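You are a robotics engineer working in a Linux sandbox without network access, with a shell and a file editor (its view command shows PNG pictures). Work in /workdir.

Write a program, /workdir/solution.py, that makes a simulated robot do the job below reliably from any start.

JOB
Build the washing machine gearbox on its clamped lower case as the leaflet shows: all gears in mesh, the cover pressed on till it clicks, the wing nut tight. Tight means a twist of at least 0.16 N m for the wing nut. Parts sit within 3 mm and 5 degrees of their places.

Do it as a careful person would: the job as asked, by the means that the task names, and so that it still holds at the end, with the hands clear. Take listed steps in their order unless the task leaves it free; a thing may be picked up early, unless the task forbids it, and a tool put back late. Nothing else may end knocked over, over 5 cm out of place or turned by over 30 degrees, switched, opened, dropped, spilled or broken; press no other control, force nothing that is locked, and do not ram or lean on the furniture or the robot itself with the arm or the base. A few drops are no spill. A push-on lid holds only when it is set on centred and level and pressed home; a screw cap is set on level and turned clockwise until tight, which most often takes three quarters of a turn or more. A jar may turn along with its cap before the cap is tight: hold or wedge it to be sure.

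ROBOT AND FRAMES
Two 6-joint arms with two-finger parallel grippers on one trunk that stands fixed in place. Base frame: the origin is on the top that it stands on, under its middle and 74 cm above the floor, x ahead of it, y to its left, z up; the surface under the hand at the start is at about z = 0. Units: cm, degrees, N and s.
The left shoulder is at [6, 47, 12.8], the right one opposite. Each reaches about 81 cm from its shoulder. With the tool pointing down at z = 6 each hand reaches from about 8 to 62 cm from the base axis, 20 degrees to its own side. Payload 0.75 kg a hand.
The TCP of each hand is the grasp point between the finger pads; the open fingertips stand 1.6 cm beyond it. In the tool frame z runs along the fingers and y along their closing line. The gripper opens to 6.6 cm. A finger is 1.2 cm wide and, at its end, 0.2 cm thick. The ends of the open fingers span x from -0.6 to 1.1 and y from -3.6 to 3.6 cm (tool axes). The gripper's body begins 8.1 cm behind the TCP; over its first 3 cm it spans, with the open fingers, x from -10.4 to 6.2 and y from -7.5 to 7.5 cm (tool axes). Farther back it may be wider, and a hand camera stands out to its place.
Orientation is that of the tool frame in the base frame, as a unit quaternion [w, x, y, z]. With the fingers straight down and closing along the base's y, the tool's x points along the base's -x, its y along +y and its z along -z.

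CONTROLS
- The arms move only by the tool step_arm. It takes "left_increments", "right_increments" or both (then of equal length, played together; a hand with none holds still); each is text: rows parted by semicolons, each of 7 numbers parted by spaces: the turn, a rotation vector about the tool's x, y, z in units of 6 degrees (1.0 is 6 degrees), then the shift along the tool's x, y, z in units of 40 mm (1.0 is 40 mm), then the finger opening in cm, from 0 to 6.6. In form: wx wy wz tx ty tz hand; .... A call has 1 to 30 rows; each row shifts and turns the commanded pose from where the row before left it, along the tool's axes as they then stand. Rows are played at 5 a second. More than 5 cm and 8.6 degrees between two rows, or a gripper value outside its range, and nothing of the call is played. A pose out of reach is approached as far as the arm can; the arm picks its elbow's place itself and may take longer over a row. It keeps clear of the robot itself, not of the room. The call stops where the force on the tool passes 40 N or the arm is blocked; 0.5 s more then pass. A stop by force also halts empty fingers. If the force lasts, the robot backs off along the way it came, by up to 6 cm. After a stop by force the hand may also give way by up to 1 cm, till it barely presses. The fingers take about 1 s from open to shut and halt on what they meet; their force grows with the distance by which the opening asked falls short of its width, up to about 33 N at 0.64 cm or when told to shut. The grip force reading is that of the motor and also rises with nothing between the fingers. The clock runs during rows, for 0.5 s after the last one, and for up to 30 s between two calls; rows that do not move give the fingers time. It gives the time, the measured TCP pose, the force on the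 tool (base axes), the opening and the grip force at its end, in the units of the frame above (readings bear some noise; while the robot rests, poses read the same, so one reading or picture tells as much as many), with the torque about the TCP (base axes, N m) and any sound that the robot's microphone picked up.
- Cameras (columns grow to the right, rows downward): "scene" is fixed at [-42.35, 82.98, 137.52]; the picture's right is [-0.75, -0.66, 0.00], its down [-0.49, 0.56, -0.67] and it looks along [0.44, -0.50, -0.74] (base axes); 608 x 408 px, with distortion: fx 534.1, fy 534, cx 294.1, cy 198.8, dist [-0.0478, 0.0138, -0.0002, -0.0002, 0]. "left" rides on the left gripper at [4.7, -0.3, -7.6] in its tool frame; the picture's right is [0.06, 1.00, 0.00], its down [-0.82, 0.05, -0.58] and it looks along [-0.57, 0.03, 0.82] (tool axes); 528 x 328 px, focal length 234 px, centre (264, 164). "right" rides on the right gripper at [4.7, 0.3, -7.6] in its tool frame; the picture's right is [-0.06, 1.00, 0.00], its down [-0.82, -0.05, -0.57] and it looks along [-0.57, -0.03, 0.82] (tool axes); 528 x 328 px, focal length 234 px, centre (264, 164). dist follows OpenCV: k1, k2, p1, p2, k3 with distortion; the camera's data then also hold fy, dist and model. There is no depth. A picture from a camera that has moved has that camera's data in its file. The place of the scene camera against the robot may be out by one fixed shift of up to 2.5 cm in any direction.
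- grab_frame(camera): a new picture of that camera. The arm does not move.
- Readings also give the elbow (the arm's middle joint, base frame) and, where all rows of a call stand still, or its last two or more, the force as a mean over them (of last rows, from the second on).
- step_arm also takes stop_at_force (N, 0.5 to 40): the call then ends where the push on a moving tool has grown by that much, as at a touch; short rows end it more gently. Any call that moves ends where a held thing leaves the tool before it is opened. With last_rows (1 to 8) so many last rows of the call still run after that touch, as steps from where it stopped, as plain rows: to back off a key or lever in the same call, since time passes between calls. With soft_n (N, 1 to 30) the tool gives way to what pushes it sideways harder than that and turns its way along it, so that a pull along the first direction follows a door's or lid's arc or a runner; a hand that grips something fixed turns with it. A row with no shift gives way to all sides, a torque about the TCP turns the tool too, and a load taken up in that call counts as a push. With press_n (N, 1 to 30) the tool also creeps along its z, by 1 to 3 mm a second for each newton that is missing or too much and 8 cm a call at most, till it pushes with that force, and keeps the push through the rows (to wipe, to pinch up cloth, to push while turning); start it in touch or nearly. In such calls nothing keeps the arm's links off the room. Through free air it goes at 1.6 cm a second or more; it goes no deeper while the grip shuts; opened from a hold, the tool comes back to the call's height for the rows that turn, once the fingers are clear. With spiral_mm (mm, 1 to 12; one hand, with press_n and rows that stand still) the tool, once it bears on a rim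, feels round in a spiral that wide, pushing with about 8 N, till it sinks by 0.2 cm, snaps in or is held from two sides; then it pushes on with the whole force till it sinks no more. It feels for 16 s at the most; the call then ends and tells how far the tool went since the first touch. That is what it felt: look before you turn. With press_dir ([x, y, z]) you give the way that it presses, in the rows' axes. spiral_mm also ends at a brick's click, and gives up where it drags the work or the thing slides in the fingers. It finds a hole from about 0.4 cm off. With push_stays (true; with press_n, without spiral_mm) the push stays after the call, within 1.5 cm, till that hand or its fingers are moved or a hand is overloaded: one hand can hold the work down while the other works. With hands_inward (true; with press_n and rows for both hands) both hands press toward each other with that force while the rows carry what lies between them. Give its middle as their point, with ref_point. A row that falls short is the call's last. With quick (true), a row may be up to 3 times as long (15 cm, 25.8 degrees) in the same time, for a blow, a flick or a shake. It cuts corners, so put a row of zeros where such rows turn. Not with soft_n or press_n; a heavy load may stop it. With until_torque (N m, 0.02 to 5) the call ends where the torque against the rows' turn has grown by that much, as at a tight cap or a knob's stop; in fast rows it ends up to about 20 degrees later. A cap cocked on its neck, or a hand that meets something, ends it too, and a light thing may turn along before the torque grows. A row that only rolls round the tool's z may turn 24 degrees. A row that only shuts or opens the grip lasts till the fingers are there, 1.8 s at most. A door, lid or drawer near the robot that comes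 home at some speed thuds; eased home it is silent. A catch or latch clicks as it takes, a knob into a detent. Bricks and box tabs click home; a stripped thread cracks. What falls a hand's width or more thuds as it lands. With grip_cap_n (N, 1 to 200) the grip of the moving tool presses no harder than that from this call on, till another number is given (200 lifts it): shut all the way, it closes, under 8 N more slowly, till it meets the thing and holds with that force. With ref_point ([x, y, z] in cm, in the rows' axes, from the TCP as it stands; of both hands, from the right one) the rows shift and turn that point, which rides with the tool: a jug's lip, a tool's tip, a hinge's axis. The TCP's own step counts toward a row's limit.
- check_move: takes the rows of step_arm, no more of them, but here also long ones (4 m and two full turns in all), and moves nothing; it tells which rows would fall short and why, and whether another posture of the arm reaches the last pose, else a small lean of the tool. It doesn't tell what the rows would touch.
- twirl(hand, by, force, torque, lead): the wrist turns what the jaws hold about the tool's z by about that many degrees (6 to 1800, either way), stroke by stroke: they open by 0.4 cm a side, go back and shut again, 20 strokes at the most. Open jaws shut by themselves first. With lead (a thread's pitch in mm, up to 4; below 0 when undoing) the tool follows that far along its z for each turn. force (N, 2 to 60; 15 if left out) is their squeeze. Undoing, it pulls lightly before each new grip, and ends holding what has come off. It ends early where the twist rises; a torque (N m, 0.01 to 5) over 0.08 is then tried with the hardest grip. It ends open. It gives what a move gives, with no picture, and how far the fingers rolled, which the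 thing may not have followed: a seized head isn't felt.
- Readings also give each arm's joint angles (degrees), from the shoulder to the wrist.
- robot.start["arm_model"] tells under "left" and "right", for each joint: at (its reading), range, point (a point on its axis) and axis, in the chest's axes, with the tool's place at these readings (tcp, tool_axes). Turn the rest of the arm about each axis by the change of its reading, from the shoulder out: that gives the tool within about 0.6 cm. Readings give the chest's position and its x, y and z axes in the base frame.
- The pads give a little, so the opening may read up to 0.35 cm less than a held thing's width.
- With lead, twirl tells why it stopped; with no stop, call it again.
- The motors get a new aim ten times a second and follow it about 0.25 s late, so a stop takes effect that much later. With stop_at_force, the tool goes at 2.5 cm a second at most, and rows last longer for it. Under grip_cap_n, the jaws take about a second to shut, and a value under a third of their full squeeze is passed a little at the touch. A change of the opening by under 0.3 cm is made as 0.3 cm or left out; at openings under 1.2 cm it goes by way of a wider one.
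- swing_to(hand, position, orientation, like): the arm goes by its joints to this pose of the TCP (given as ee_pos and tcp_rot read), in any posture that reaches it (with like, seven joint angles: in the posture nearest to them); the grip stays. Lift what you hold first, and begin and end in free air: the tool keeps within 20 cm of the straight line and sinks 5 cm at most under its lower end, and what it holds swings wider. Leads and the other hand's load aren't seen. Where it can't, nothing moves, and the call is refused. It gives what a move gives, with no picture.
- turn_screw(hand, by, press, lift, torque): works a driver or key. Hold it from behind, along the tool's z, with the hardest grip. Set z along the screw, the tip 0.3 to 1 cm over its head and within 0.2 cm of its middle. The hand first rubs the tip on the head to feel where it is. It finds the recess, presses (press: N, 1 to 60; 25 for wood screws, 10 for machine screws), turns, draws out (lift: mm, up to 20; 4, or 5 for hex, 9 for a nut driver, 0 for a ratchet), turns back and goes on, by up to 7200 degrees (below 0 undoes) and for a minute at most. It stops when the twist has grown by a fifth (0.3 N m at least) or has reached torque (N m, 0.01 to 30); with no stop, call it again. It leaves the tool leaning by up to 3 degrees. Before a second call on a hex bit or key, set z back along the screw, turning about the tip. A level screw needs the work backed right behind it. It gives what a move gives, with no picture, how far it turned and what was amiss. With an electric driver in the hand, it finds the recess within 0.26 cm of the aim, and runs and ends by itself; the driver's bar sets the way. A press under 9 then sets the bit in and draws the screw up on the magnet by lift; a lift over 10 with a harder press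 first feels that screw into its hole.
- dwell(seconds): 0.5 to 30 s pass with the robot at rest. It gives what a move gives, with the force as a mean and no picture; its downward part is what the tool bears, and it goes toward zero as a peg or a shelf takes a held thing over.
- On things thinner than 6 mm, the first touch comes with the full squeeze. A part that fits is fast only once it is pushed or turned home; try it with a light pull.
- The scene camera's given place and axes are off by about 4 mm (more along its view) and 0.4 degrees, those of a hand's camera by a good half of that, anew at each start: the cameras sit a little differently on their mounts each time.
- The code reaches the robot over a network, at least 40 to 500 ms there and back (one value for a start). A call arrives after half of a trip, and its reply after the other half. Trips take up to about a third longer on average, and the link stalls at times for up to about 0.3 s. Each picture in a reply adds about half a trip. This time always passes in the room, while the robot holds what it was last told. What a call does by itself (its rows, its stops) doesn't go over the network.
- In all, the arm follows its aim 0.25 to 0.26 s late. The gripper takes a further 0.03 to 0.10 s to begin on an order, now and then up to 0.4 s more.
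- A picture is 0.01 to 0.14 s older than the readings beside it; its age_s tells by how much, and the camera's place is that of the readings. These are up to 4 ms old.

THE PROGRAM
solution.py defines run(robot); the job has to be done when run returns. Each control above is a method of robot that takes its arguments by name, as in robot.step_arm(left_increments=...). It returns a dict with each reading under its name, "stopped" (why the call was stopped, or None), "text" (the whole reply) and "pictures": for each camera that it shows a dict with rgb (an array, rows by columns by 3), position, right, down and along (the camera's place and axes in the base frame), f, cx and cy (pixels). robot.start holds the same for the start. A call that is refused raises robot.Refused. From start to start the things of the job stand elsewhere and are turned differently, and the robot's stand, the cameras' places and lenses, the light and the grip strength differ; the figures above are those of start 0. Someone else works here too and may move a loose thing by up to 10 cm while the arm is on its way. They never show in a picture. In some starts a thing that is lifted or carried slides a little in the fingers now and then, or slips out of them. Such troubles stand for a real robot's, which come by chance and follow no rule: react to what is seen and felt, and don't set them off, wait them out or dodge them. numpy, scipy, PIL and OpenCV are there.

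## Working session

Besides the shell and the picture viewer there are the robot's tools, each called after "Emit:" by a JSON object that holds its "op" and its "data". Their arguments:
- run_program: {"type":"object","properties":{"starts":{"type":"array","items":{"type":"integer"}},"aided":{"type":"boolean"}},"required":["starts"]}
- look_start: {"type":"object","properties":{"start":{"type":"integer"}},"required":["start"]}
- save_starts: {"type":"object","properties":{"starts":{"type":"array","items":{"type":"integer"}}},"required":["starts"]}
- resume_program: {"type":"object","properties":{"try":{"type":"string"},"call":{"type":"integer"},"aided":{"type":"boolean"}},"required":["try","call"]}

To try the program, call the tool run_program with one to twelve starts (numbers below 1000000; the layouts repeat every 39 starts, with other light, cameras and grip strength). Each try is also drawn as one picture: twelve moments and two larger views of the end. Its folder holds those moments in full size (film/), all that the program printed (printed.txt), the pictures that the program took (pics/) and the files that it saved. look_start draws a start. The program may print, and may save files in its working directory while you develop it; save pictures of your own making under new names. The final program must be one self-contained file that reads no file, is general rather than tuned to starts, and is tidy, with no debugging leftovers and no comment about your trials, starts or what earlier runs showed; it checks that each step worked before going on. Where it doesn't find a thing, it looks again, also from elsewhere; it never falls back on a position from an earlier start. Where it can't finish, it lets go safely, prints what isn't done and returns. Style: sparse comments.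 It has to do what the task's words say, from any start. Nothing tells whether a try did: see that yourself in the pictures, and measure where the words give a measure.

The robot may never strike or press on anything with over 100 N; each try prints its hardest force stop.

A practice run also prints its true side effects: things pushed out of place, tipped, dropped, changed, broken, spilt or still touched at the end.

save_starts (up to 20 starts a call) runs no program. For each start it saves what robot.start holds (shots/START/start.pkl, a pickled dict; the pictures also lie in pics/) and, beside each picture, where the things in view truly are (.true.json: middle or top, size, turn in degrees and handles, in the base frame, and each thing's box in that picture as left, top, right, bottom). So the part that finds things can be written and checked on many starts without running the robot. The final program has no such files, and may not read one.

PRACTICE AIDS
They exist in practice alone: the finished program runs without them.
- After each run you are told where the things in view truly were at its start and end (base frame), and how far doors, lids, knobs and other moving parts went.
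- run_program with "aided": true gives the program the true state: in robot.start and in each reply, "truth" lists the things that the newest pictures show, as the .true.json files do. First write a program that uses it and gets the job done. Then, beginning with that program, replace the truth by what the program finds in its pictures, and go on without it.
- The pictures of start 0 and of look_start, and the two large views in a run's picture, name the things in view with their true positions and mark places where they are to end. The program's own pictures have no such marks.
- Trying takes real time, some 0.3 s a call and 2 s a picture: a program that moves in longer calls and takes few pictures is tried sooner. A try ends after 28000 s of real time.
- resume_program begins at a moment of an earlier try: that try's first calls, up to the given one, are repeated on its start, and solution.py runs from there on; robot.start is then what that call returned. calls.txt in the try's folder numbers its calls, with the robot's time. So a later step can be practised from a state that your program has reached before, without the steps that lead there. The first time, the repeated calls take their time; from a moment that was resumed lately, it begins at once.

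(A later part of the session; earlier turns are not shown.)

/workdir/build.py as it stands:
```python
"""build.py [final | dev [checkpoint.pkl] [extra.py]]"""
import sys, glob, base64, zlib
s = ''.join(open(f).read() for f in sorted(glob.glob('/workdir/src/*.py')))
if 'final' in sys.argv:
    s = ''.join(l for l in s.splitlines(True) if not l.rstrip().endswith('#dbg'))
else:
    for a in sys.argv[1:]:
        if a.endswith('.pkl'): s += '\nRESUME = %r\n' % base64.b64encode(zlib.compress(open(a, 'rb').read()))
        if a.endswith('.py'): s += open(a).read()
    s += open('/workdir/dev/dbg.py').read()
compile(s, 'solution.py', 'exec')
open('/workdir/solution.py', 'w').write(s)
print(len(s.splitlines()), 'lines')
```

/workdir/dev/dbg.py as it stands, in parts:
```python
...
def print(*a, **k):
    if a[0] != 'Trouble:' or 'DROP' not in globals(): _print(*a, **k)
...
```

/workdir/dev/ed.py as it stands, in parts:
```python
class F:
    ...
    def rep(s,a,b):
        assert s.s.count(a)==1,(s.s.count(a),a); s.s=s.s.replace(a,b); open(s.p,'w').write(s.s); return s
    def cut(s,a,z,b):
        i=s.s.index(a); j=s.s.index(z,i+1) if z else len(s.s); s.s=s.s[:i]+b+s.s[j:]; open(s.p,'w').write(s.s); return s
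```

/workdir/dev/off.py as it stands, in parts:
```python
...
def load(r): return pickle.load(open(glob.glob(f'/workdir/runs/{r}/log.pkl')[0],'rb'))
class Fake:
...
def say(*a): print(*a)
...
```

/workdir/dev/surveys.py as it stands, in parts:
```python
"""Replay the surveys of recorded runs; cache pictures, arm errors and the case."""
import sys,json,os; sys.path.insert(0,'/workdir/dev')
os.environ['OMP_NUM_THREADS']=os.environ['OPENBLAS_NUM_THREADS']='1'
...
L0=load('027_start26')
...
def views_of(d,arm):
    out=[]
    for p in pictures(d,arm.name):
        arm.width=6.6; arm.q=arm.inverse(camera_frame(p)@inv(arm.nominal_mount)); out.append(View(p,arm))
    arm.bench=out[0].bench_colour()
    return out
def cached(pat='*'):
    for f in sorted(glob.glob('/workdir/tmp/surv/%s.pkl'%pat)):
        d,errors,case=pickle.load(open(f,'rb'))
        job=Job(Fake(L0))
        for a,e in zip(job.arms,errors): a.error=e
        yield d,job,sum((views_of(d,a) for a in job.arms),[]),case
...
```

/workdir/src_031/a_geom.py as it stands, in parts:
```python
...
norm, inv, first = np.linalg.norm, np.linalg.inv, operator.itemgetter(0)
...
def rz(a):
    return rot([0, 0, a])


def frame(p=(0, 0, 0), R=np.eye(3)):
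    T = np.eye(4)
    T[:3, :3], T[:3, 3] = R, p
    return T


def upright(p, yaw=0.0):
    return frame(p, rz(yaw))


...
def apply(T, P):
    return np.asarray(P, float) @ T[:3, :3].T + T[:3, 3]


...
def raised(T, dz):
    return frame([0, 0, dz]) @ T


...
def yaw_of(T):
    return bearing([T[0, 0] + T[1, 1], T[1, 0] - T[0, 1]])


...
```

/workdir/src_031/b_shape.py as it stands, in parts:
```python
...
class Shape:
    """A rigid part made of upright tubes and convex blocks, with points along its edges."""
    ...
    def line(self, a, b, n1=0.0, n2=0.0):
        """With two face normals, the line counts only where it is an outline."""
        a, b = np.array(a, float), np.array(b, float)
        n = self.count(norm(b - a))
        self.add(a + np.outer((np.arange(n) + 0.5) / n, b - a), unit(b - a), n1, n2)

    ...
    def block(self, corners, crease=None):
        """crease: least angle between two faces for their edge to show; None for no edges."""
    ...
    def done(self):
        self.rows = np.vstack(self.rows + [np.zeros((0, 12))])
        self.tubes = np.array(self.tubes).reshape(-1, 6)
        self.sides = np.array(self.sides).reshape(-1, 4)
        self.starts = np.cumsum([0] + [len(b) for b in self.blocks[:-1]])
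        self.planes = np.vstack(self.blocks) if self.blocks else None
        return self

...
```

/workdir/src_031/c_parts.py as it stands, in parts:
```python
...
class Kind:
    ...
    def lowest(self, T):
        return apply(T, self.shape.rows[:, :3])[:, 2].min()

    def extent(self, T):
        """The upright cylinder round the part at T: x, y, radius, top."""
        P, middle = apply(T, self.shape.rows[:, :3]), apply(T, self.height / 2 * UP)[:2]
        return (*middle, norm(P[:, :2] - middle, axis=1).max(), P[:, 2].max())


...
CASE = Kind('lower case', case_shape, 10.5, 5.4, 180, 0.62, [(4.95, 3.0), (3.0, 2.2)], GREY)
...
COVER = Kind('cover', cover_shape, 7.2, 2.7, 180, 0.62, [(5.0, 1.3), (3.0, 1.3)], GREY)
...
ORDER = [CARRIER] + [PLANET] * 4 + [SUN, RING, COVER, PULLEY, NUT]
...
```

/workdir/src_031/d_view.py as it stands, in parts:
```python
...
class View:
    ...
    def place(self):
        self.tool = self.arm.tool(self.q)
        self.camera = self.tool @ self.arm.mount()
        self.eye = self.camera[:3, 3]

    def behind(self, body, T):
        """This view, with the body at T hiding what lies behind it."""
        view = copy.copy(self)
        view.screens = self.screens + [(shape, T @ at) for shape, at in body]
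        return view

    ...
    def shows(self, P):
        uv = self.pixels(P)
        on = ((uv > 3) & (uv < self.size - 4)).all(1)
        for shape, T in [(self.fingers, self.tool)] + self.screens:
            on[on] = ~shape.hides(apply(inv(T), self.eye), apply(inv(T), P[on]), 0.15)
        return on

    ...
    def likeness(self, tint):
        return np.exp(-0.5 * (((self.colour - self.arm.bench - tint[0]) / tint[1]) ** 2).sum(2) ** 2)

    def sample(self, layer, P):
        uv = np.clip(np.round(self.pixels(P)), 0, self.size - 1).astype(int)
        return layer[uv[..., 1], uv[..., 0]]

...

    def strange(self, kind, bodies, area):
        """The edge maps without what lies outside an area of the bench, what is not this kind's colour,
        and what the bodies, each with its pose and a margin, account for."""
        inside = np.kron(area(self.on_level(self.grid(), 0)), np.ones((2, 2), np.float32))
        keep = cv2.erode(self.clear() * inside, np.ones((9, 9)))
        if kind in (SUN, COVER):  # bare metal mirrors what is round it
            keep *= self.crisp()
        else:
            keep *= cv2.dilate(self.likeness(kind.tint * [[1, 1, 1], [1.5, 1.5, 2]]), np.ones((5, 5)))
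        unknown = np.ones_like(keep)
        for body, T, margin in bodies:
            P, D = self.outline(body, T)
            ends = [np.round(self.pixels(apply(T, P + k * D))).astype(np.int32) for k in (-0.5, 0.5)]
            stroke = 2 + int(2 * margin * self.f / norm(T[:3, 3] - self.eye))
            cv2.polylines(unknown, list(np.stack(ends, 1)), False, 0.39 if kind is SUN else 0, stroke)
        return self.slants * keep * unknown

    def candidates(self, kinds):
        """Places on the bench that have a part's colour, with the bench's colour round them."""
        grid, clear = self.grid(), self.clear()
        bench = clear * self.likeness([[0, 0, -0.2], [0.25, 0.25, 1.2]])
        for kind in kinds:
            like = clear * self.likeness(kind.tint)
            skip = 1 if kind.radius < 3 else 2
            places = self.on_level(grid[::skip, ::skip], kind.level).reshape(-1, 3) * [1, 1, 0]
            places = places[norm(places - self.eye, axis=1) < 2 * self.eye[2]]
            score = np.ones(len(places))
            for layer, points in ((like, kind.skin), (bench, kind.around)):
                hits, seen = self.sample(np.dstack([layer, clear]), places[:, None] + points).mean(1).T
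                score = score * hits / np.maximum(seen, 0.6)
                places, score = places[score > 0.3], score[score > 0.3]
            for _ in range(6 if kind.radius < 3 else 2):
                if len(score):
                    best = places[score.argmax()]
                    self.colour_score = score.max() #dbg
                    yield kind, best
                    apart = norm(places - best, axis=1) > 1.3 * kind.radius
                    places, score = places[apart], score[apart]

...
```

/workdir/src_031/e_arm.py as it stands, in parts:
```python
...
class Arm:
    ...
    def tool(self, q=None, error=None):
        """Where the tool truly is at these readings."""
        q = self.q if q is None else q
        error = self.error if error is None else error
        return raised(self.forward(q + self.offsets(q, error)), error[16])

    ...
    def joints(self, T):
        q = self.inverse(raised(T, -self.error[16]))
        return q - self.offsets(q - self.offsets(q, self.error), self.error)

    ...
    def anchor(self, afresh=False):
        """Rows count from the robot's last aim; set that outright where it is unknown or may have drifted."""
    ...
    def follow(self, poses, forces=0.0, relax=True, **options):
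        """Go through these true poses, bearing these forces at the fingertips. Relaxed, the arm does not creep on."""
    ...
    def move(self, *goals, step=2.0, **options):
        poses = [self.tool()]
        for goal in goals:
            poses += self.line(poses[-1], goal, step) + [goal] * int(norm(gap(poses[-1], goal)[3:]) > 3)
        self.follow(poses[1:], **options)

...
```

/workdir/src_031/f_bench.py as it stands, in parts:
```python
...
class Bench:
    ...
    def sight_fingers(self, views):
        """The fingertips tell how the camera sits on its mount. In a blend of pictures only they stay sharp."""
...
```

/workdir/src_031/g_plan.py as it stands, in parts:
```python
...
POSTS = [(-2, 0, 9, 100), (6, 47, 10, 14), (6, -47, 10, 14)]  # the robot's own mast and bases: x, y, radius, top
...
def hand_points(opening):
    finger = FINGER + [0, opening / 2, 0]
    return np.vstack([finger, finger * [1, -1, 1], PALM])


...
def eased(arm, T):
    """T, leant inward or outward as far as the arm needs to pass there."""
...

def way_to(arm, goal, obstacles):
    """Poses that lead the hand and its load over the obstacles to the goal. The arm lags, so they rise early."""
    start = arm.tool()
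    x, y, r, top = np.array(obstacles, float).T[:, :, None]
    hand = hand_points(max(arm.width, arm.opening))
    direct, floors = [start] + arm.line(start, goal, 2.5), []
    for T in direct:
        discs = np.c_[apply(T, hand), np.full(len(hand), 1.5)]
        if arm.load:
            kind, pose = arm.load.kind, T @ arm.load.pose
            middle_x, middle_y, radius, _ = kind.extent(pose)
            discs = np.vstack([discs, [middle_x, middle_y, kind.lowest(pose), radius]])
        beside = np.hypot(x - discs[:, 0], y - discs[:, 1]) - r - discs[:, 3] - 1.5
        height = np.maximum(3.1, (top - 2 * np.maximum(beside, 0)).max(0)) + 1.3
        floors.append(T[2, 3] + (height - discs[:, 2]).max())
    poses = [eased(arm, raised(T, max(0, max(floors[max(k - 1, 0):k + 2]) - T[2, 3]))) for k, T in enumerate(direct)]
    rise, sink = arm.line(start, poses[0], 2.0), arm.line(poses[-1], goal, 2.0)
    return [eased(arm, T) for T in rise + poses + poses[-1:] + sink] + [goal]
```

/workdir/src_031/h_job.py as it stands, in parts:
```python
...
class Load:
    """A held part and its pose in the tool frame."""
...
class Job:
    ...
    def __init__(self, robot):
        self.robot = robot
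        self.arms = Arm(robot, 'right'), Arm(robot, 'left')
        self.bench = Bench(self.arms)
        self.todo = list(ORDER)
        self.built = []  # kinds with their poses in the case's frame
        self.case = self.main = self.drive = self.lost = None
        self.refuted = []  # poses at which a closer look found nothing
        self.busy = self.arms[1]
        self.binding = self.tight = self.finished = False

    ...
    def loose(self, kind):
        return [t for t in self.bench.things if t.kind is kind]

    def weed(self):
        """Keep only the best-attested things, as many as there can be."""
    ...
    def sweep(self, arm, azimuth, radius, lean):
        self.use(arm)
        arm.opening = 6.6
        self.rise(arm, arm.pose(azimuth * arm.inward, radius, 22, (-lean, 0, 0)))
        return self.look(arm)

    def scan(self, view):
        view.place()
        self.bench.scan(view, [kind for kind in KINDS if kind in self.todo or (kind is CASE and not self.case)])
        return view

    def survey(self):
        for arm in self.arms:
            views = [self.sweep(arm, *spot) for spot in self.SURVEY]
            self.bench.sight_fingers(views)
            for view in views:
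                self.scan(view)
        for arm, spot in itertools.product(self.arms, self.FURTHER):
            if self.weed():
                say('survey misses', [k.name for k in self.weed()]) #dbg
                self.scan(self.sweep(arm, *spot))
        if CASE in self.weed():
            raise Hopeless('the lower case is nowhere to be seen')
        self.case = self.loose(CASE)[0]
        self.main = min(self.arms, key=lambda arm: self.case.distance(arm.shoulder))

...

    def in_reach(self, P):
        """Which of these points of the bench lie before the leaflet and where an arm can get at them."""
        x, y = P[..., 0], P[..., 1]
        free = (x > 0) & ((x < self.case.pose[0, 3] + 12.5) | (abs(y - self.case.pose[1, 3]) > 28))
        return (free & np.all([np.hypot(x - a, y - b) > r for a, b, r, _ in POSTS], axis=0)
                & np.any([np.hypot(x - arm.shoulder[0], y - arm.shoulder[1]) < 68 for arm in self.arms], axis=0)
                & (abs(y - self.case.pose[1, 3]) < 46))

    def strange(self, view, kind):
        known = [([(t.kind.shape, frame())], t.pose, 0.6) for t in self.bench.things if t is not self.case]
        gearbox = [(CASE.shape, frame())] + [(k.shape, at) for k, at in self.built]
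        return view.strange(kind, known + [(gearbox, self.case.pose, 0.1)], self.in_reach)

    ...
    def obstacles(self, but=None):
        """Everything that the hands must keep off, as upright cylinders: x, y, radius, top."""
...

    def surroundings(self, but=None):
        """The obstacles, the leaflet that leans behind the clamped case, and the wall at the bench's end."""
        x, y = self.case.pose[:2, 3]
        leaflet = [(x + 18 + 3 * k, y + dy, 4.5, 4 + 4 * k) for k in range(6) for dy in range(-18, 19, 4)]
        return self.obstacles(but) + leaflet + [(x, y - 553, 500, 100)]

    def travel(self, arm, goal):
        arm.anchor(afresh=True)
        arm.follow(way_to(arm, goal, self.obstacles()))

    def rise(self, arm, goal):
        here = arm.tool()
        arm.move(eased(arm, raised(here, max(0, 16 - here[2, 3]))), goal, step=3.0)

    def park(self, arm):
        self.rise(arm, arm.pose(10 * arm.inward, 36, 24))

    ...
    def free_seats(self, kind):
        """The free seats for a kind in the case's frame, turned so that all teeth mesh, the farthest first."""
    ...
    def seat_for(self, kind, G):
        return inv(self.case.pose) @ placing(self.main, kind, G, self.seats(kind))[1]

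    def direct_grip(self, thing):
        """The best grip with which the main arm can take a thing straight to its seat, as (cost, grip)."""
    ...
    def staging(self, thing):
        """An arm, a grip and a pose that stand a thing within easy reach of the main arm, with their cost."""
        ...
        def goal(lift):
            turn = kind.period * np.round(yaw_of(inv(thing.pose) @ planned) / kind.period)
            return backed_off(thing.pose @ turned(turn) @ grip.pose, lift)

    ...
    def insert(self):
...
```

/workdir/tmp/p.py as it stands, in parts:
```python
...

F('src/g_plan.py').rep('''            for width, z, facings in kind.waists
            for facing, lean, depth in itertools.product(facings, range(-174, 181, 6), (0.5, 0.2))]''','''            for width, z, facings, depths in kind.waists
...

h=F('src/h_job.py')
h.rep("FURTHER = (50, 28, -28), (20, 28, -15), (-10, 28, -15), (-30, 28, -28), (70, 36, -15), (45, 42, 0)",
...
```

```bash
cd /workdir; cat > src/f_leaflet.py <<'E'


# ---------------------------------------------------------------- the leaflet

class Leaflet:
    """The board that leans behind the case. Its frame is in the middle of its front edge, with x pointing back."""

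    HALF, DEPTH, HEIGHT, LEAN = 21, 19.3, 26.5, 0.5

    def __init__(self, views):
        """Its foot is a patch of the bench that no view shows bare."""
        cells = np.mgrid[25:85:0.5, -70:50:0.5, 0:1].reshape(3, -1).T
        for view in views:
            view.place()
        seen = np.array([view.shows(cells) & (norm(cells - view.eye, axis=1) < 2.2 * view.eye[2]) for view in views])
        bare = seen * [view.sample(view.bare(), cells) for view in views]
        chart, self.score = (2 * bare.max(0) - seen.any(0)).reshape(120, 240), -np.inf
        for yaw in range(-20, 21):
            u, v = np.tensordot(rz(-yaw)[:2, :2], np.mgrid[-16:16.1:0.5, -26:26.1:0.5], 1)
            inside = np.minimum(u, self.HALF - abs(v))
            rim = np.clip(-3 * inside, -1, 1) * (abs(inside) < 2.25) * (u < 8)
            scores = cv2.filter2D(chart, -1, rim / abs(rim).sum())
            if scores.max() > self.score:
                self.score, self.pose = scores.max(), upright(cells[scores.argmax()], yaw)

    def body(self, margin=1.2):
        shape = Shape()
        profile = (-margin, -0.5), (self.LEAN * self.HEIGHT - margin, self.HEIGHT), (self.DEPTH + margin, -0.5)
        shape.block([[u, k * (self.HALF + margin), z] for u, z in profile for k in (1, -1)])
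        return [(shape.done(), frame())]

    def cylinders(self):
        return [(*apply(self.pose, [u, v, 0])[:2], 2.5, min(u / self.LEAN, self.HEIGHT))
                for u in range(2, 19, 2) for v in np.linspace(-1, 1, 14) * (self.HALF - 1.5)]

    def overlap(self, discs):
        """How far level discs reach past the plane of its face: all of them, and those within its width."""
        (u, v, z), r = apply(inv(self.pose), discs[:, :3]).T, discs[:, 3] + 2
        past = np.maximum(u + r - self.LEAN * z, 0) * (z < self.HEIGHT + 2)
        return past.max(), (past * (abs(v) < self.HALF + r)).max()
E
cat > tmp/e1.py <<'E'
import sys; sys.path.insert(0,'/workdir/dev')
from ed import F
F('src/d_view.py').rep("""    def sample(self, layer, P):""","""    def bare(self):
        return self.likeness([[0, 0, -0.2], [0.25, 0.25, 1.2]])

    def sample(self, layer, P):""").rep("bench = clear * self.likeness([[0, 0, -0.2], [0.25, 0.25, 1.2]])","bench = clear * self.bare()")
F('src/g_plan.py').cut("def way_to(",None,'''def bulk(arm, T):
    """The hand at T and its load, as level discs: x, y, z, radius."""
    discs = [[*p, 1.5] for p in apply(T, hand_points(max(arm.width, arm.opening)))]
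    if arm.load:
        kind, pose = arm.load.kind, T @ arm.load.pose
        x, y, radius, _ = kind.extent(pose)
        discs.append([x, y, kind.lowest(pose), radius])
    return np.array(discs)


def stops_to(arm, start, goal, leaflet):
    """The goal, and before it two stops in front of the leaflet where that stands in the straight way."""
    if leaflet:
        past, into = np.array([leaflet.overlap(bulk(arm, T)) for T in [start] + arm.line(start, goal, 2.5)]).T
        if into.max() > max(into[0], into[-1]):
            back = leaflet.pose[:3, 0]
            return [eased(arm, frame(-past[0] * back) @ start), eased(arm, frame(-past[-1] * back) @ goal), goal]
    return [goal]


def way_to(arm, goal, obstacles, leaflet):
    """Poses that lead the hand and its load over the obstacles to the goal. The arm lags, so they rise early."""
    start = arm.tool()
    x, y, r, top = np.array(obstacles, float).T[:, :, None]
    direct, floors = [start], []
    for stop in stops_to(arm, start, goal, leaflet):
        direct += arm.line(direct[-1], stop, 2.5)
    for T in direct:
        discs = bulk(arm, T)
        beside = np.hypot(x - discs[:, 0], y - discs[:, 1]) - r - discs[:, 3] - 1.5
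        height = np.maximum(3.1, (top - 2 * np.maximum(beside, 0)).max(0)) + 1.3
        floors.append(T[2, 3] + (height - discs[:, 2]).max())
    poses = [eased(arm, raised(T, max(0, max(floors[max(k - 1, 0):k + 2]) - T[2, 3]))) for k, T in enumerate(direct)]
    rise, sink = arm.line(start, poses[0], 2.0), arm.line(poses[-1], goal, 2.0)
    return [eased(arm, T) for T in rise + poses + poses[-1:] + sink] + [goal]
''')
f=F('src/h_job.py')
f.rep("self.case = self.main = self.drive = self.lost = None","self.case = self.leaflet = self.main = self.drive = self.lost = None")
f.cut("    def survey(self):","        if CASE in self.weed():",'''    def survey(self):
        seen = []
        for arm in self.arms:
            views = [self.sweep(arm, *spot) for spot in self.SURVEY]
            self.bench.sight_fingers(views)
            seen += [self.scan(view) for view in views]
        self.leaflet = Leaflet(seen)
        for arm, spot in itertools.product(self.arms, self.FURTHER):
            if self.weed() or self.leaflet.score < 0.6:
                say('survey misses', [k.name for k in self.weed()]) #dbg
                seen.append(self.scan(self.sweep(arm, *spot)))
                self.leaflet = Leaflet(seen)
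        say('leaflet %.2f' % self.leaflet.score, apply(self.leaflet.pose, [9.65, 0, 0]), yaw_of(self.leaflet.pose)) #dbg
''')
f.cut("    def in_reach(self, P):","    def strange(",'''    def in_reach(self, P):
        """Which of these points lie on the bench, where an arm can get at them."""
        x, y = P[..., 0], P[..., 1]
        bench = (x > 0) & (x < self.leaflet.pose[0, 3] + Leaflet.DEPTH - 2) & (abs(y - self.case.pose[1, 3]) < 46)
        return (bench & np.all([np.hypot(x - a, y - b) > r for a, b, r, _ in POSTS], axis=0)
                & np.any([np.hypot(x - arm.shoulder[0], y - arm.shoulder[1]) < 68 for arm in self.arms], axis=0))

''')
f.rep("""        return view.strange(kind, known + [(gearbox, self.case.pose, 0.1)], self.in_reach)""","""        view = view.behind(self.leaflet.body(), self.leaflet.pose)
        return view.strange(kind, known + [(gearbox, self.case.pose, 0.1)], self.in_reach)""")
f.cut("    def surroundings(","    def park(",'''    def surroundings(self, but=None):
        """The obstacles, the leaflet, and the walls behind it and at the bench's end."""
        x, y = self.case.pose[:2, 3]
        walls = [(self.leaflet.pose[0, 3] + Leaflet.DEPTH + 500, y, 500, 100), (x, y - 553, 500, 100)]
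        return self.obstacles(but) + self.leaflet.cylinders() + walls

    def travel(self, arm, goal):
        arm.anchor(afresh=True)
        arm.follow(way_to(arm, goal, self.obstacles(), self.leaflet))

    def rise(self, arm, goal):
        high = eased(arm, raised(arm.tool(), max(0, 16 - arm.tool()[2, 3])))
        arm.move(high, *stops_to(arm, high, goal, self.leaflet), step=3.0)

''')
E
python3 tmp/e1.py; cat > tmp/lf3.py <<'E'
import sys; sys.path.insert(0,'/workdir/dev')
from surveys import *
LF=pickle.load(open('tmp/leaflets.pkl','rb')); LF[37]=np.array([57.8,-6.6,-88])
for d,job,views,case in cached():
    s=int(d.split('start')[-1]); t=time.process_time(); L=Leaflet(views); t=time.process_time()-t
    e=np.r_[apply(L.pose,[9.65,0,0])[:2],yaw_of(L.pose)-90]
    print(s,'%.2f'%L.score,(e-LF[s%39][:3]).round(1) if s%39 in LF else ('abs',e.round(1)),end=' | ')
print(t)
E
timeout 550 python3 tmp/lf3.py
```

```text
0 0.94 [ 0.  -0.3 -1. ] | 1 0.94 [-0.1  0.8  0. ] | 10 0.95 [-0.8  0.   0. ] | 11 0.96 [-0.4 -0.   0. ] | 12 0.93 [1.2 0.2 0. ] | 13 0.98 [-0.1 -1.1 -1. ] | 14 0.93 [ 0.4 -0.2  0. ] | 15 0.91 [ 0.1 -0.8 -1. ] | 2 0.95 [0.5 0.2 0. ] | 4 0.91 [ 0.7 -0.1 -1. ] | 6 0.95 [0.1 0.5 0. ] | 9 0.94 [ 0.4 -0.3  0. ] | 40 0.94 [-0.1  0.8  0. ] | 41 0.95 [-0.   0.7  0. ] | 48 0.96 [0.4 0.2 0. ] | 49 0.94 [-0.8  0.   0. ] | 51 0.93 [1.2 0.2 0. ] | 52 0.95 [-0.1 -1.1 -1. ] | 53 0.93 [ 0.4 -0.2  0. ] | 54 0.94 [ 0.1 -0.8 -1. ] | 82 0.92 [0.7 0.  0. ] | 84 0.92 [-23.4  68.3   2. ] | 86 0.95 [0.9 0.5 0. ] | 89 0.94 [-0.4 -0.   0. ] | 20 0.95 [-0.3 -0.3 -1. ] | 21 0.91 [ 0.2 -0.5 -1. ] | 22 0.94 [0.4 0.7 0. ] | 104 0.91 [0.5 0.5 1. ] | 14 0.94 [ 0.4 -0.2  0. ] | 22 0.94 [0.4 0.7 0. ] | 26 0.92 [0.  0.3 0. ] | 59 0.95 [-0.3 -0.3 -1. ] | 60 0.89 [-0.3 -1.  -1. ] | 61 0.94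 [0.4 0.7 0. ] | 63 0.93 [-0.2  0.2  0. ] | 65 0.90 [0.5 0.3 0. ] | 66 0.96 [0.9 0.5 0. ] | 68 0.88 [0.1 0.7 1. ] | 70 0.89 [ 0.1 -0.4  0. ] | 1001 0.95 [0.  0.3 0. ] | 1234 0.89 ('abs', array([ 64.1, -14.8, -92. ])) | 37 0.93 [0.3 0.6 1. ] | 0.6245313040000013
```

```bash
cd /workdir; sed -i 's|scores = cv2.filter2D(chart, -1, rim / abs(rim).sum())|scores = cv2.filter2D(chart, -1, rim / abs(rim).sum(), borderType=cv2.BORDER_CONSTANT)|' src/f_leaflet.py
cat > tmp/lf4.py <<'E'
import sys; sys.path.insert(0,'/workdir/dev')
from surveys import *
LF=pickle.load(open('tmp/leaflets.pkl','rb')); LF[37]=np.array([57.8,-6.6,-88])
for d,job,views,case in cached('*start84'):
    s=int(d.split('start')[-1]); L=Leaflet(views)
    print(s,L.score,np.r_[apply(L.pose,[9.65,0,0])[:2],yaw_of(L.pose)-90]-LF[s%39][:3])
d='/workdir/runs/031_start37'
job=Job(Fake(L0)); seen=[]
for arm in job.arms:
    vs=views_of(d,arm); job.bench.sight_fingers(vs); seen+=[job.scan(v) for v in vs]
print([k.name for k in job.weed()]); job.case=job.loose(CASE)[0]; job.main=job.arms[0]; job.leaflet=Leaflet(seen); job.drive=0.
print(job.leaflet.pose[:2,3],job.case.pose[:2,3])
for kind in ORDER:
    if kind is COVER: break
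    job.built.append((job.todo.pop(0),job.free_seats(kind)[0]))
job.weed()
t=job.loose(COVER)[0]; cost,grip=job.direct_grip(t); print(cost,grip.facing,grip.lean, yaw_of(t.pose), job.staging(t)[0])
arm=job.main; T=raised(t.pose@grip.pose,1.5); arm.q=arm.joints(T); arm.width=arm.opening=grip.width; arm.load=Load(COVER,grip,inv(grip.pose))
goal=raised(job.case.pose@job.seat_for(COVER,grip.pose),COVER.entries[0]+1)@grip.pose
for T in way_to(arm,goal,job.obstacles(),job.leaflet): print(T[:3,3],np.round(job.leaflet.overlap(bulk(arm,T)),1),arm.joints(T).round())
E
timeout 550 python3 tmp/lf4.py
```

```text
84 0.9058752836694002 [ 0.14 -0.04  0.  ]
[]
[48.5 -6.5] [38.61 -5.48]
0.0990615543828578 337.5 0 13.399596715925577 0.9029795228164476
[ 56.83 -37.56   6.11] [14.1  1.7] [12. 37. 67. -5. 77. 17.]
[ 56.83 -37.56   7.56] [13.3  1. ] [12. 36. 65. -5. 79. 17.]
[ 56.83 -37.56   7.56] [13.3  1. ] [12. 36. 65. -5. 79. 17.]
[ 54.37 -37.69   7.56] [10.9  0. ] [12. 31. 74. -5. 75. 18.]
[ 51.91 -37.82   7.56] [8.4 0. ] [12. 27. 82. -5. 72. 18.]
[ 49.44 -37.95   7.56] [5.9 0. ] [13. 22. 89. -5. 69. 19.]
[ 46.98 -38.08   7.56] [3.5 0. ] [13. 18. 96. -5. 67. 19.]
[ 44.52 -38.21   7.56] [1. 0.] [ 14.  14. 102.  -5.  65.  20.]
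[ 42.05 -38.34   7.56] [0. 0.] [ 15.  10. 108.  -5.  63.  20.]
[ 41.82 -35.97   7.56] [0. 0.] [ 18.  10. 107.  -5.  63.  18.]
[ 41.58 -33.6    7.56] [0. 0.] [ 22.  11. 106.  -5.  64.  15.]
[ 41.35 -31.23   7.56] [0. 0.] [ 25.  12. 104.  -5.  64.  12.]
[ 41.11 -28.86   7.66] [0. 0.] [ 28.  14. 102.  -5.  65.   9.]
[ 40.87 -26.49   8.41] [0. 0.] [32. 15. 99. -5. 67.  7.]
[ 40.64 -24.12   9.16] [0. 0.] [35. 16. 96. -5. 69.  4.]
[ 40.4  -21.75   9.99] [0. 0.] [37. 17. 92. -5. 71.  1.]
[ 40.16 -19.37  10.66] [0. 0.] [40. 19. 87. -5. 74. -2.]
[ 39.93 -17.    14.58] [0. 0.] [43. 20. 78. -5. 82. -4.]
[ 39.69 -14.63  15.46] [0. 0.] [45. 23. 72. -5. 85. -7.]
[ 39.45 -12.26  15.46] [0. 0.] [ 47.  26.  67.  -5.  87. -10.]
[39.22 -9.89 15.46] [0. 0.] [ 49.  30.  61.  -5.  89. -13.]
[38.98 -7.52 15.46] [0. 0.] [ 51.  34.  54.  -5.  92. -15.]
[38.74 -5.15 15.46] [0. 0.] [ 53.  39.  46.  -5.  96. -18.]
[38.74 -5.15 15.46] [0. 0.] [ 53.  39.  46.  -5.  96. -18.]
[38.74 -5.15 15.46] [0. 0.] [ 53.  39.  46.  -5.  96. -18.]
[38.74 -5.15 15.16] [0. 0.] [ 53.  39.  46.  -5.  95. -18.]
[38.74 -5.15 15.16] [0. 0.] [ 53.  39.  46.  -5.  95. -18.]
```

```bash
cd /workdir; sed -i 's|if into.max() > max(into\[0\], into\[-1\]):|if into.any():|' src/g_plan.py; grep -n "into.any" src/g_plan.py; pkill -f surveys.py; python3 build.py
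```

```text
131:        if into.any():
2141 lines
```

Emit:
{"op": "run_program", "data": {"starts": [37,76,54,68]}}

```text
start 37: the program ran to its end; ended at 957 s after 459 calls; force stops 0; side effects: none; picture: runs/032_start37/film.png
truly, at the start (base frame, cm): planet carrier middle [33.3, 8.8, 1.6], turned -107.0 degrees; planet gear middle [29.9, -11.6, 1.2], turned 174.0 degrees; planet gear middle [7.4, 6.4, 1.2], turned -137.0 degrees; planet gear middle [23.5, -1.6, 1.2], turned -37.0 degrees; planet gear middle [20.8, 6.9, 1.2], turned -140.0 degrees; sun gear shaft middle [20.4, -9.4, 4.0], turned 109.0 degrees; ring gear middle [40.3, 26.7, 0.8], turned 160.0 degrees; belt pulley middle [30.7, -27.0, 1.1], turned -92.0 degrees; gearbox cover middle [56.1, -38.2, 1.4], turned -167.0 degrees; wing nut middle [28.4, -19.0, 1.1], turned -24.0 degrees; leaflet middle [57.8, -6.6, 13.3], turned -88.0 degrees; white relay middle [37.7, 46.7, 1.9], turned -90.0 degrees; buzzer middle [42.7, 45.5, 1.8], turned -90.0 degrees; control card middle [42.7, 51.0, 2.5], turned -90.0 degrees; rectifier module middle [37.7, 53.0, 2.1], turned -90.0 degrees; pink parts block middle [37.7, 52.5, 1.2], turned -90.0 degrees
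truly, at the end (base frame, cm): ring gear middle [38.7, -6.0, 3.8], turned 90.0 degrees; belt pulley middle [38.7, -6.0, 8.7], turned -108.0 degrees; gearbox cover middle [38.7, -6.0, 6.0], turned -90.0 degrees; wing nut middle [38.7, -6.0, 10.9], turned 25.0 degrees; buzzer middle [42.7, 45.5, 1.8], turned -90.0 degrees; white relay middle [37.7, 46.7, 1.9], turned -90.0 degrees; control card middle [42.7, 51.0, 2.5], turned -90.0 degrees; rectifier module middle [37.7, 53.0, 2.1], turned -90.0 degrees; pink parts block middle [37.7, 52.5, 1.2], turned -90.0 degrees; black film capacitor middle [42.7, 58.0, 2.5], turned -90.0 degrees; blue can capacitor middle [37.7, 58.7, 2.4], turned -90.0 degrees; leaflet middle [57.8, -6.6, 13.3], turned -88.0 degrees
The gearbox is built.
wall 1226 cpu 127 pics 109

start 76: the program ran to its end; ended at 1132 s after 523 calls; force stops 0; side effects: none; picture: runs/032_start76/film.png
truly, at the start (base frame, cm): planet carrier middle [33.3, 8.8, 1.6], turned -107.0 degrees; planet gear middle [29.9, -11.6, 1.2], turned 174.0 degrees; planet gear middle [7.4, 6.4, 1.2], turned -137.0 degrees; planet gear middle [23.5, -1.6, 1.2], turned -37.0 degrees; planet gear middle [20.8, 6.9, 1.2], turned -140.0 degrees; sun gear shaft middle [20.4, -9.4, 4.0], turned 109.0 degrees; ring gear middle [40.3, 26.7, 0.8], turned 160.0 degrees; belt pulley middle [30.7, -27.0, 1.1], turned -92.0 degrees; gearbox cover middle [56.1, -38.2, 1.4], turned -167.0 degrees; wing nut middle [28.4, -19.0, 1.1], turned -24.0 degrees; leaflet middle [57.8, -6.6, 13.3], turned -88.0 degrees; buzzer middle [42.7, 45.5, 1.8], turned -90.0 degrees; white relay middle [37.7, 46.7, 1.9], turned -90.0 degrees; control card middle [42.7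, 51.0, 2.5], turned -90.0 degrees; ceramic fuse middle [32.7, 52.5, 2.1], turned -90.0 degrees; rectifier module middle [37.7, 53.0, 2.1], turned -90.0 degrees
truly, at the end (base frame, cm): ring gear middle [38.7, -6.0, 3.8], turned 90.0 degrees; belt pulley middle [38.7, -6.0, 8.7], turned -109.0 degrees; gearbox cover middle [38.7, -6.0, 6.0], turned -90.0 degrees; wing nut middle [38.7, -6.0, 10.9], turned 21.0 degrees; buzzer middle [42.7, 45.5, 1.8], turned -90.0 degrees; white relay middle [37.7, 46.7, 1.9], turned -90.0 degrees; control card middle [42.7, 51.0, 2.5], turned -90.0 degrees; rectifier module middle [37.7, 53.0, 2.1], turned -90.0 degrees; pink parts block middle [37.7, 52.5, 1.2], turned -90.0 degrees; ceramic fuse middle [32.7, 52.5, 2.1], turned -90.0 degrees; leaflet middle [57.8, -6.6, 13.3], turned -88.0 degrees
Trouble: the right arm stopped: stopped in row 9 (right hand): the held thing left the tool; the commanded pose is now the measured one
Trouble: the ring gear is not where it was
The gearbox is built.
wall 1377 cpu 171 pics 125

start 54: the program ran to its end; ended at 1105 s after 459 calls; force stops 0; side effects: none; picture: runs/032_start54/film.png
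truly, at the start (base frame, cm): planet carrier middle [45.8, -0.4, 1.6], turned 0.0 degrees; planet gear middle [30.4, -9.6, 1.2], turned -144.0 degrees; planet gear middle [17.0, 0.6, 1.2], turned 42.0 degrees; planet gear middle [29.0, -29.0, 1.2], turned -64.0 degrees; planet gear middle [32.7, 8.5, 1.2], turned 151.0 degrees; sun gear shaft middle [30.8, 1.1, 4.0], turned 29.0 degrees; ring gear middle [57.4, 16.3, 0.8], turned 25.0 degrees; belt pulley middle [18.7, -31.5, 1.1], turned 2.0 degrees; gearbox cover middle [41.0, -39.5, 1.4], turned -97.0 degrees; wing nut middle [22.7, -20.4, 1.1], turned 176.0 degrees; leaflet middle [63.0, -15.0, 13.3], turned -94.0 degrees; buzzer middle [42.7, 35.5, 1.8], turned -90.0 degrees; white relay middle [37.7, 36.7, 1.9], turned -90.0 degrees; control card middle [42.7, 41.0, 2.5], turned -90.0 degrees; ceramic fuse middle [32.7, 42.5, 2.1], turned -90.0 degrees; rectifier module middle [37.7, 43.0, 2.1], turned -90.0 degrees
truly, at the end (base frame, cm): planet carrier middle [38.7, -16.0, 3.8], turned -2.0 degrees; planet gear middle [38.9, -13.0, 4.2], turned 10.0 degrees; planet gear middle [35.7, -15.9, 4.2], turned 130.0 degrees; sun gear shaft middle [38.7, -16.0, 7.0], turned -18.0 degrees; ring gear middle [38.7, -16.0, 3.8], turned -90.0 degrees; belt pulley middle [38.7, -16.0, 8.7], turned -37.0 degrees; gearbox cover middle [38.7, -16.0, 6.0], turned -90.0 degrees; wing nut middle [38.7, -16.0, 10.9], turned -151.0 degrees; control card middle [42.7, 41.0, 2.5], turned -90.0 degrees; rectifier module middle [37.7, 43.0, 2.1], turned -90.0 degrees; black film capacitor middle [42.7, 48.0, 2.5], turned -90.0 degrees; white relay middle [37.7, 36.7, 1.9], turned -90.0 degrees; buzzer middle [42.7, 35.5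, 1.8], turned -90.0 degrees; blue can capacitor middle [37.7, 48.7, 2.4], turned -90.0 degrees; ceramic fuse middle [32.7, 42.5, 2.1], turned -90.0 degrees; pink parts block middle [37.7, 42.5, 1.2], turned -90.0 degrees
The gearbox is built.
wall 1314 cpu 131 pics 111

start 68: the program ran to its end; ended at 1249 s after 488 calls; force stops 0; side effects: none; picture: runs/032_start68/film.png
truly, at the start (base frame, cm): planet carrier middle [35.3, 11.9, 1.6], turned 58.0 degrees; planet gear middle [42.7, 24.8, 1.2], turned -92.0 degrees; planet gear middle [48.5, -13.9, 1.2], turned -106.0 degrees; planet gear middle [46.3, -0.4, 1.2], turned 85.0 degrees; planet gear middle [26.5, -1.0, 1.2], turned 28.0 degrees; sun gear shaft middle [28.9, -19.1, 4.0], turned 35.0 degrees; ring gear middle [53.9, 22.5, 0.8], turned -3.0 degrees; belt pulley middle [21.9, -41.5, 1.1], turned -82.0 degrees; gearbox cover middle [42.4, -30.4, 1.4], turned -175.0 degrees; wing nut middle [20.8, -12.3, 1.1], turned -180.0 degrees; leaflet middle [64.0, -12.7, 13.3], turned -88.0 degrees; buzzer middle [42.7, 40.5, 1.8], turned -90.0 degrees; white relay middle [37.7, 41.7, 1.9], turned -90.0 degrees; control card middle [42.7, 46.0, 2.5], turned -90.0 degrees; ceramic fuse middle [32.7, 47.5, 2.1], turned -90.0 degrees; rectifier module middle [37.7, 48.0, 2.1], turned -90.0 degrees
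truly, at the end (base frame, cm): ring gear middle [38.7, -11.0, 3.8], turned -90.0 degrees; belt pulley middle [38.8, -11.0, 8.7], turned -98.0 degrees; gearbox cover middle [38.7, -11.0, 6.0], turned -90.0 degrees; wing nut middle [38.7, -11.0, 10.9], turned -154.0 degrees; buzzer middle [42.7, 40.5, 1.8], turned -90.0 degrees; control card middle [42.7, 46.0, 2.5], turned -90.0 degrees; white relay middle [37.7, 41.7, 1.9], turned -90.0 degrees; rectifier module middle [37.7, 48.0, 2.1], turned -90.0 degrees; black film capacitor middle [42.7, 53.0, 2.5], turned -90.0 degrees; pink parts block middle [37.7, 47.5, 1.2], turned -90.0 degrees; ceramic fuse middle [32.7, 47.5, 2.1], turned -90.0 degrees; blue can capacitor middle [37.7, 53.7, 2.4], turned -90.0 degrees; leaflet middle [64.0, -12.7, 13.3], turned -88.0 degrees; leaflet middle [63.8, 73.0, 13.3], turned -90.0 degrees
The gearbox is built.
wall 1410 cpu 127 pics 123
```

```bash
cd /workdir; grep -h "leaflet\|survey misses" runs/032_*/say.txt; grep -n -B8 -A14 "TROUBLE" runs/032_start76/say.txt | cut -c1-200 | head -70
```

```text
[20 61s] leaflet 0.93 [58.14 -5.99  0.  ] 3.0000000000000004
[20 72s] leaflet 0.93 [ 63.11 -15.84   0.  ] -5.0
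[20 70s] leaflet 0.88 [ 64.14 -12.16   0.  ] 2.0
[20 62s] leaflet 0.94 [57.64 -5.99  0.  ] 3.0000000000000004
44-[120 272s] lower -0.30 -> -0.02 [-0.05 -0.16  0.36  0.1  -0.05] [0.0, -0.5, 5.9]
45-[124 277s] seated planet gear 0.69 [ 0.01  0.23 -3.14  0.01 -0.02 -0.01] 
46-[124 277s] ==== checkpoint planet gear
47-[124 277s] plan planet gear [7.16 6.57] cost 6.6
48-[132 292s] grasp planet gear right miss [-0.03 -0.02  0.16] q [ 82.  58.  36.  15. 100.  52.] 
49-[133 294s] width 1.55
50-[135 296s] held 0.69 [ 1.92  0.02  8.32  0.03  0.04 -0.12] 
51-[137 300s] TEXT stopped in row 9 (right hand): the held thing left the tool; the commanded pose is now the measured one ['stopped in row 9 (right hand): the held thing left the tool; the commanded 
52:[137 300s] TROUBLE the right arm stopped: stopped in row 9 (right hand): the held thing left the tool; the commanded pose is now the measured one
53-[138 302s] dropped planet gear from [18.38  1.97  4.89] case [38.56 -5.44]
54-[152 333s] examine [19.36 14.68  1.5 ] 0.67 [20.99 16.94  1.71] 
55-[152 333s] ==== checkpoint planet gear
56-[152 333s] plan planet gear [20.99 16.94] cost inf
57-[152 333s] stage left [23.  0.] cost 15.7 lean 54 width 3.3 tilt 11
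58-[162 381s] grasp planet gear left miss [ 0.04 -0.04 -0.01] q [-82.   1. 142.  63.  31.  64.] 
59-[163 382s] width 3.23
60-[165 385s] held 0.60 [-0.36 -1.06  1.12  0.05 -0.01 -0.08] 
61-[168 391s] slid [-0.95 -0.22 -2.07 -0.28  0.27 -0.12]
62-[173 399s] plan planet gear [23.    0.08] cost 0.0
63-[185 426s] grasp planet gear right miss [-0.07 -0.01 -0.09] q [71. 36. 75. -4. 70.  1.] 
64-[186 428s] width 1.62
65-[188 430s] held 0.69 [-0.28  0.63  0.43 -0.   -0.03  0.  ] 
66-[191 436s] line up [-0.05  0.18  0.48] 
--
76-[213 476s] line up [-0.14 -0.15  0.67] 
77-[216 481s] line up [-0.01 -0.    0.02] 
78-[218 487s] lower 1.00 -> 0.84 [-0.22  0.06  0.12  0.01 -0.03] [-4.8, -6.6, -3.1]
79-[219 490s] lower -0.30 -> -0.02 [ 0.12 -0.08  0.14  0.05  0.1 ] [-2.5, -4.0, 2.8]
80-[223 496s] seated sun gear shaft 0.62 [ 0.16 -0.08  5.9  -0.02  0.05 -0.03] 
81-[223 496s] ==== checkpoint ring gear
82-[223 496s] plan ring gear [39.78 27.21] cost inf
83-[223 496s] stage left [20.   1.5] cost 1.4 lean 0 width 1.19 tilt 0
84:[227 507s] TROUBLE the ring gear is not where it was
85-[234 520s] ==== checkpoint ring gear
86-[234 520s] plan ring gear [39.7  22.09] cost inf
87-[234 520s] stage left [20.   1.5] cost 1.2 lean 0 width 1.19 tilt 0
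88-[241 535s] grasp ring gear left miss [-0.02 -0.    0.16] q [-42.  20. 104.  -3.  55.  20.] 
89-[242 538s] width 1.09
90-[244 540s] held 0.71 [ 0.11  0.42 -2.05  0.04 -0.08  0.02] 
91-[247 547s] slid [-1.35  0.13 -2.86 -0.09  0.05 -0.37]
92-[252 555s] plan ring gear [20.02  1.38] cost 0.0
93-[262 582s] grasp ring gear right miss [ 0.02  0.02 -0.05] q [69. 36. 78. -4. 67.  4.] 
94-[263 583s] width 1.09
95-[265 586s] held 0.53 [ 1.39  0.66 -0.97 -0.09  0.12  0.  ] 
96-[268 592s] slid [-1.98 -0.61 -1.14 -0.02  0.05 -0.04]
97-[268 592s] line up [ 0.13 -0.02  0.41] 
98-[270 594s] line up [ 0.01 -0.02  0.11] 
```

View /workdir/runs/032_start54/film.png

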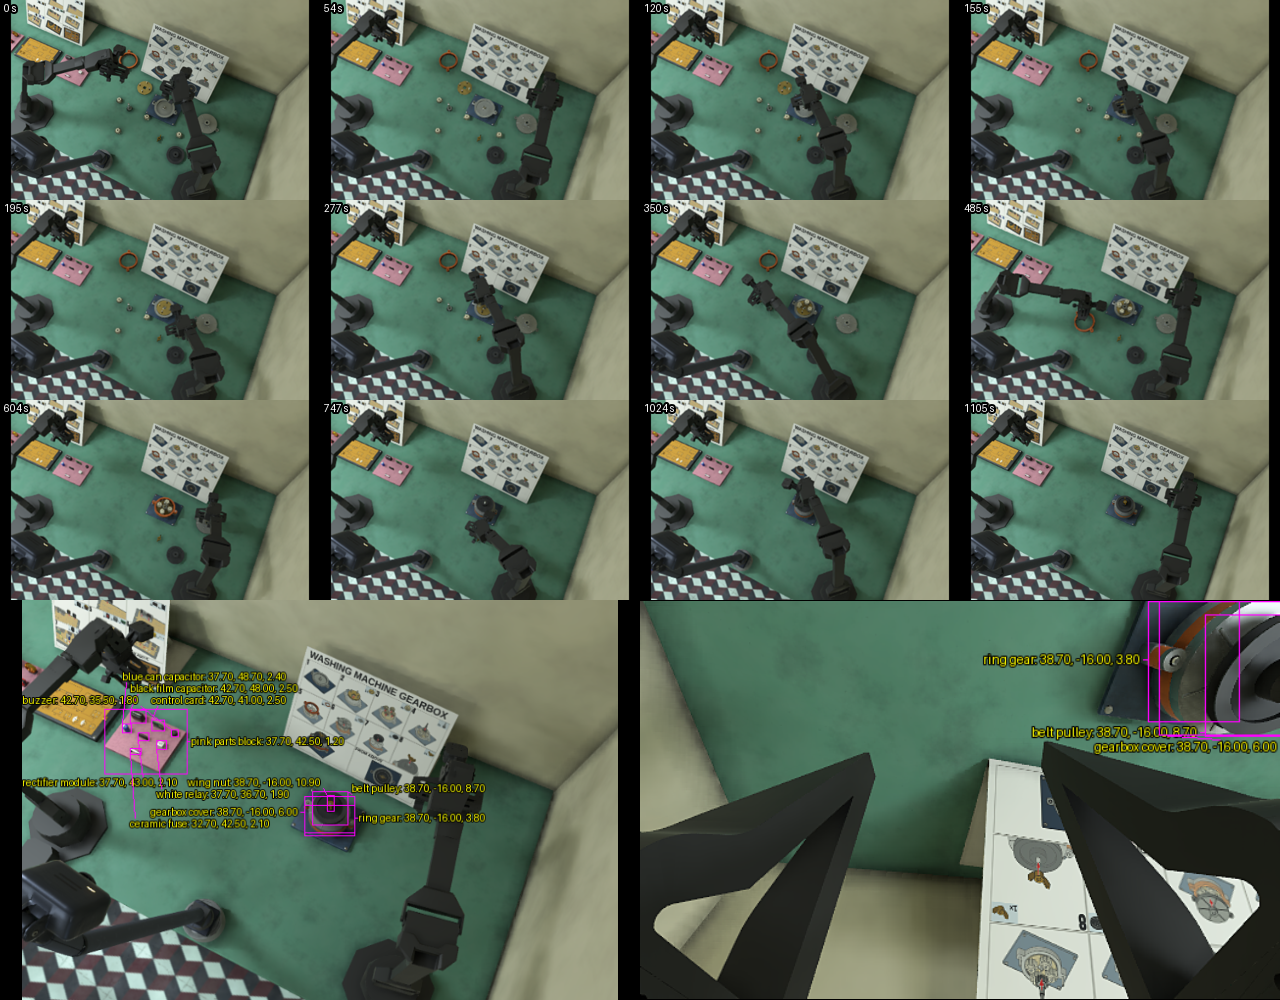

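```bash
cd /workdir; python3 build.py final; grep -n "dbg\|truth\|say(\|note(\|open(" solution.py; awk 'length>120' solution.py; python3 -m pyflakes solution.py 2>&1 | head; md5sum solution.py; cp solution.py tmp/solution_033.py; rm -rf src_033; cp -r src src_033
python3 - <<'E'
import random,glob
used={int(d.split('start')[-1].split('_')[0]) for d in glob.glob('/workdir/runs/*start*')}
out=[]
while len(out)<12:
    s=random.randrange(200,999999)
    if s not in used and s%39 not in [o%39 for o in out]: out.append(s)
print(out,[o%39 for o in out])
E
```

```text
2029 lines
python3.13: No module named pyflakes
64c0c682f153ba2e809c589688877ba6  solution.py
[513356, 302148, 354973, 519923, 80266, 659452, 695558, 711177, 169258, 951344, 135144, 697425] [38, 15, 34, 14, 4, 1, 32, 12, 37, 17, 9, 27]
```

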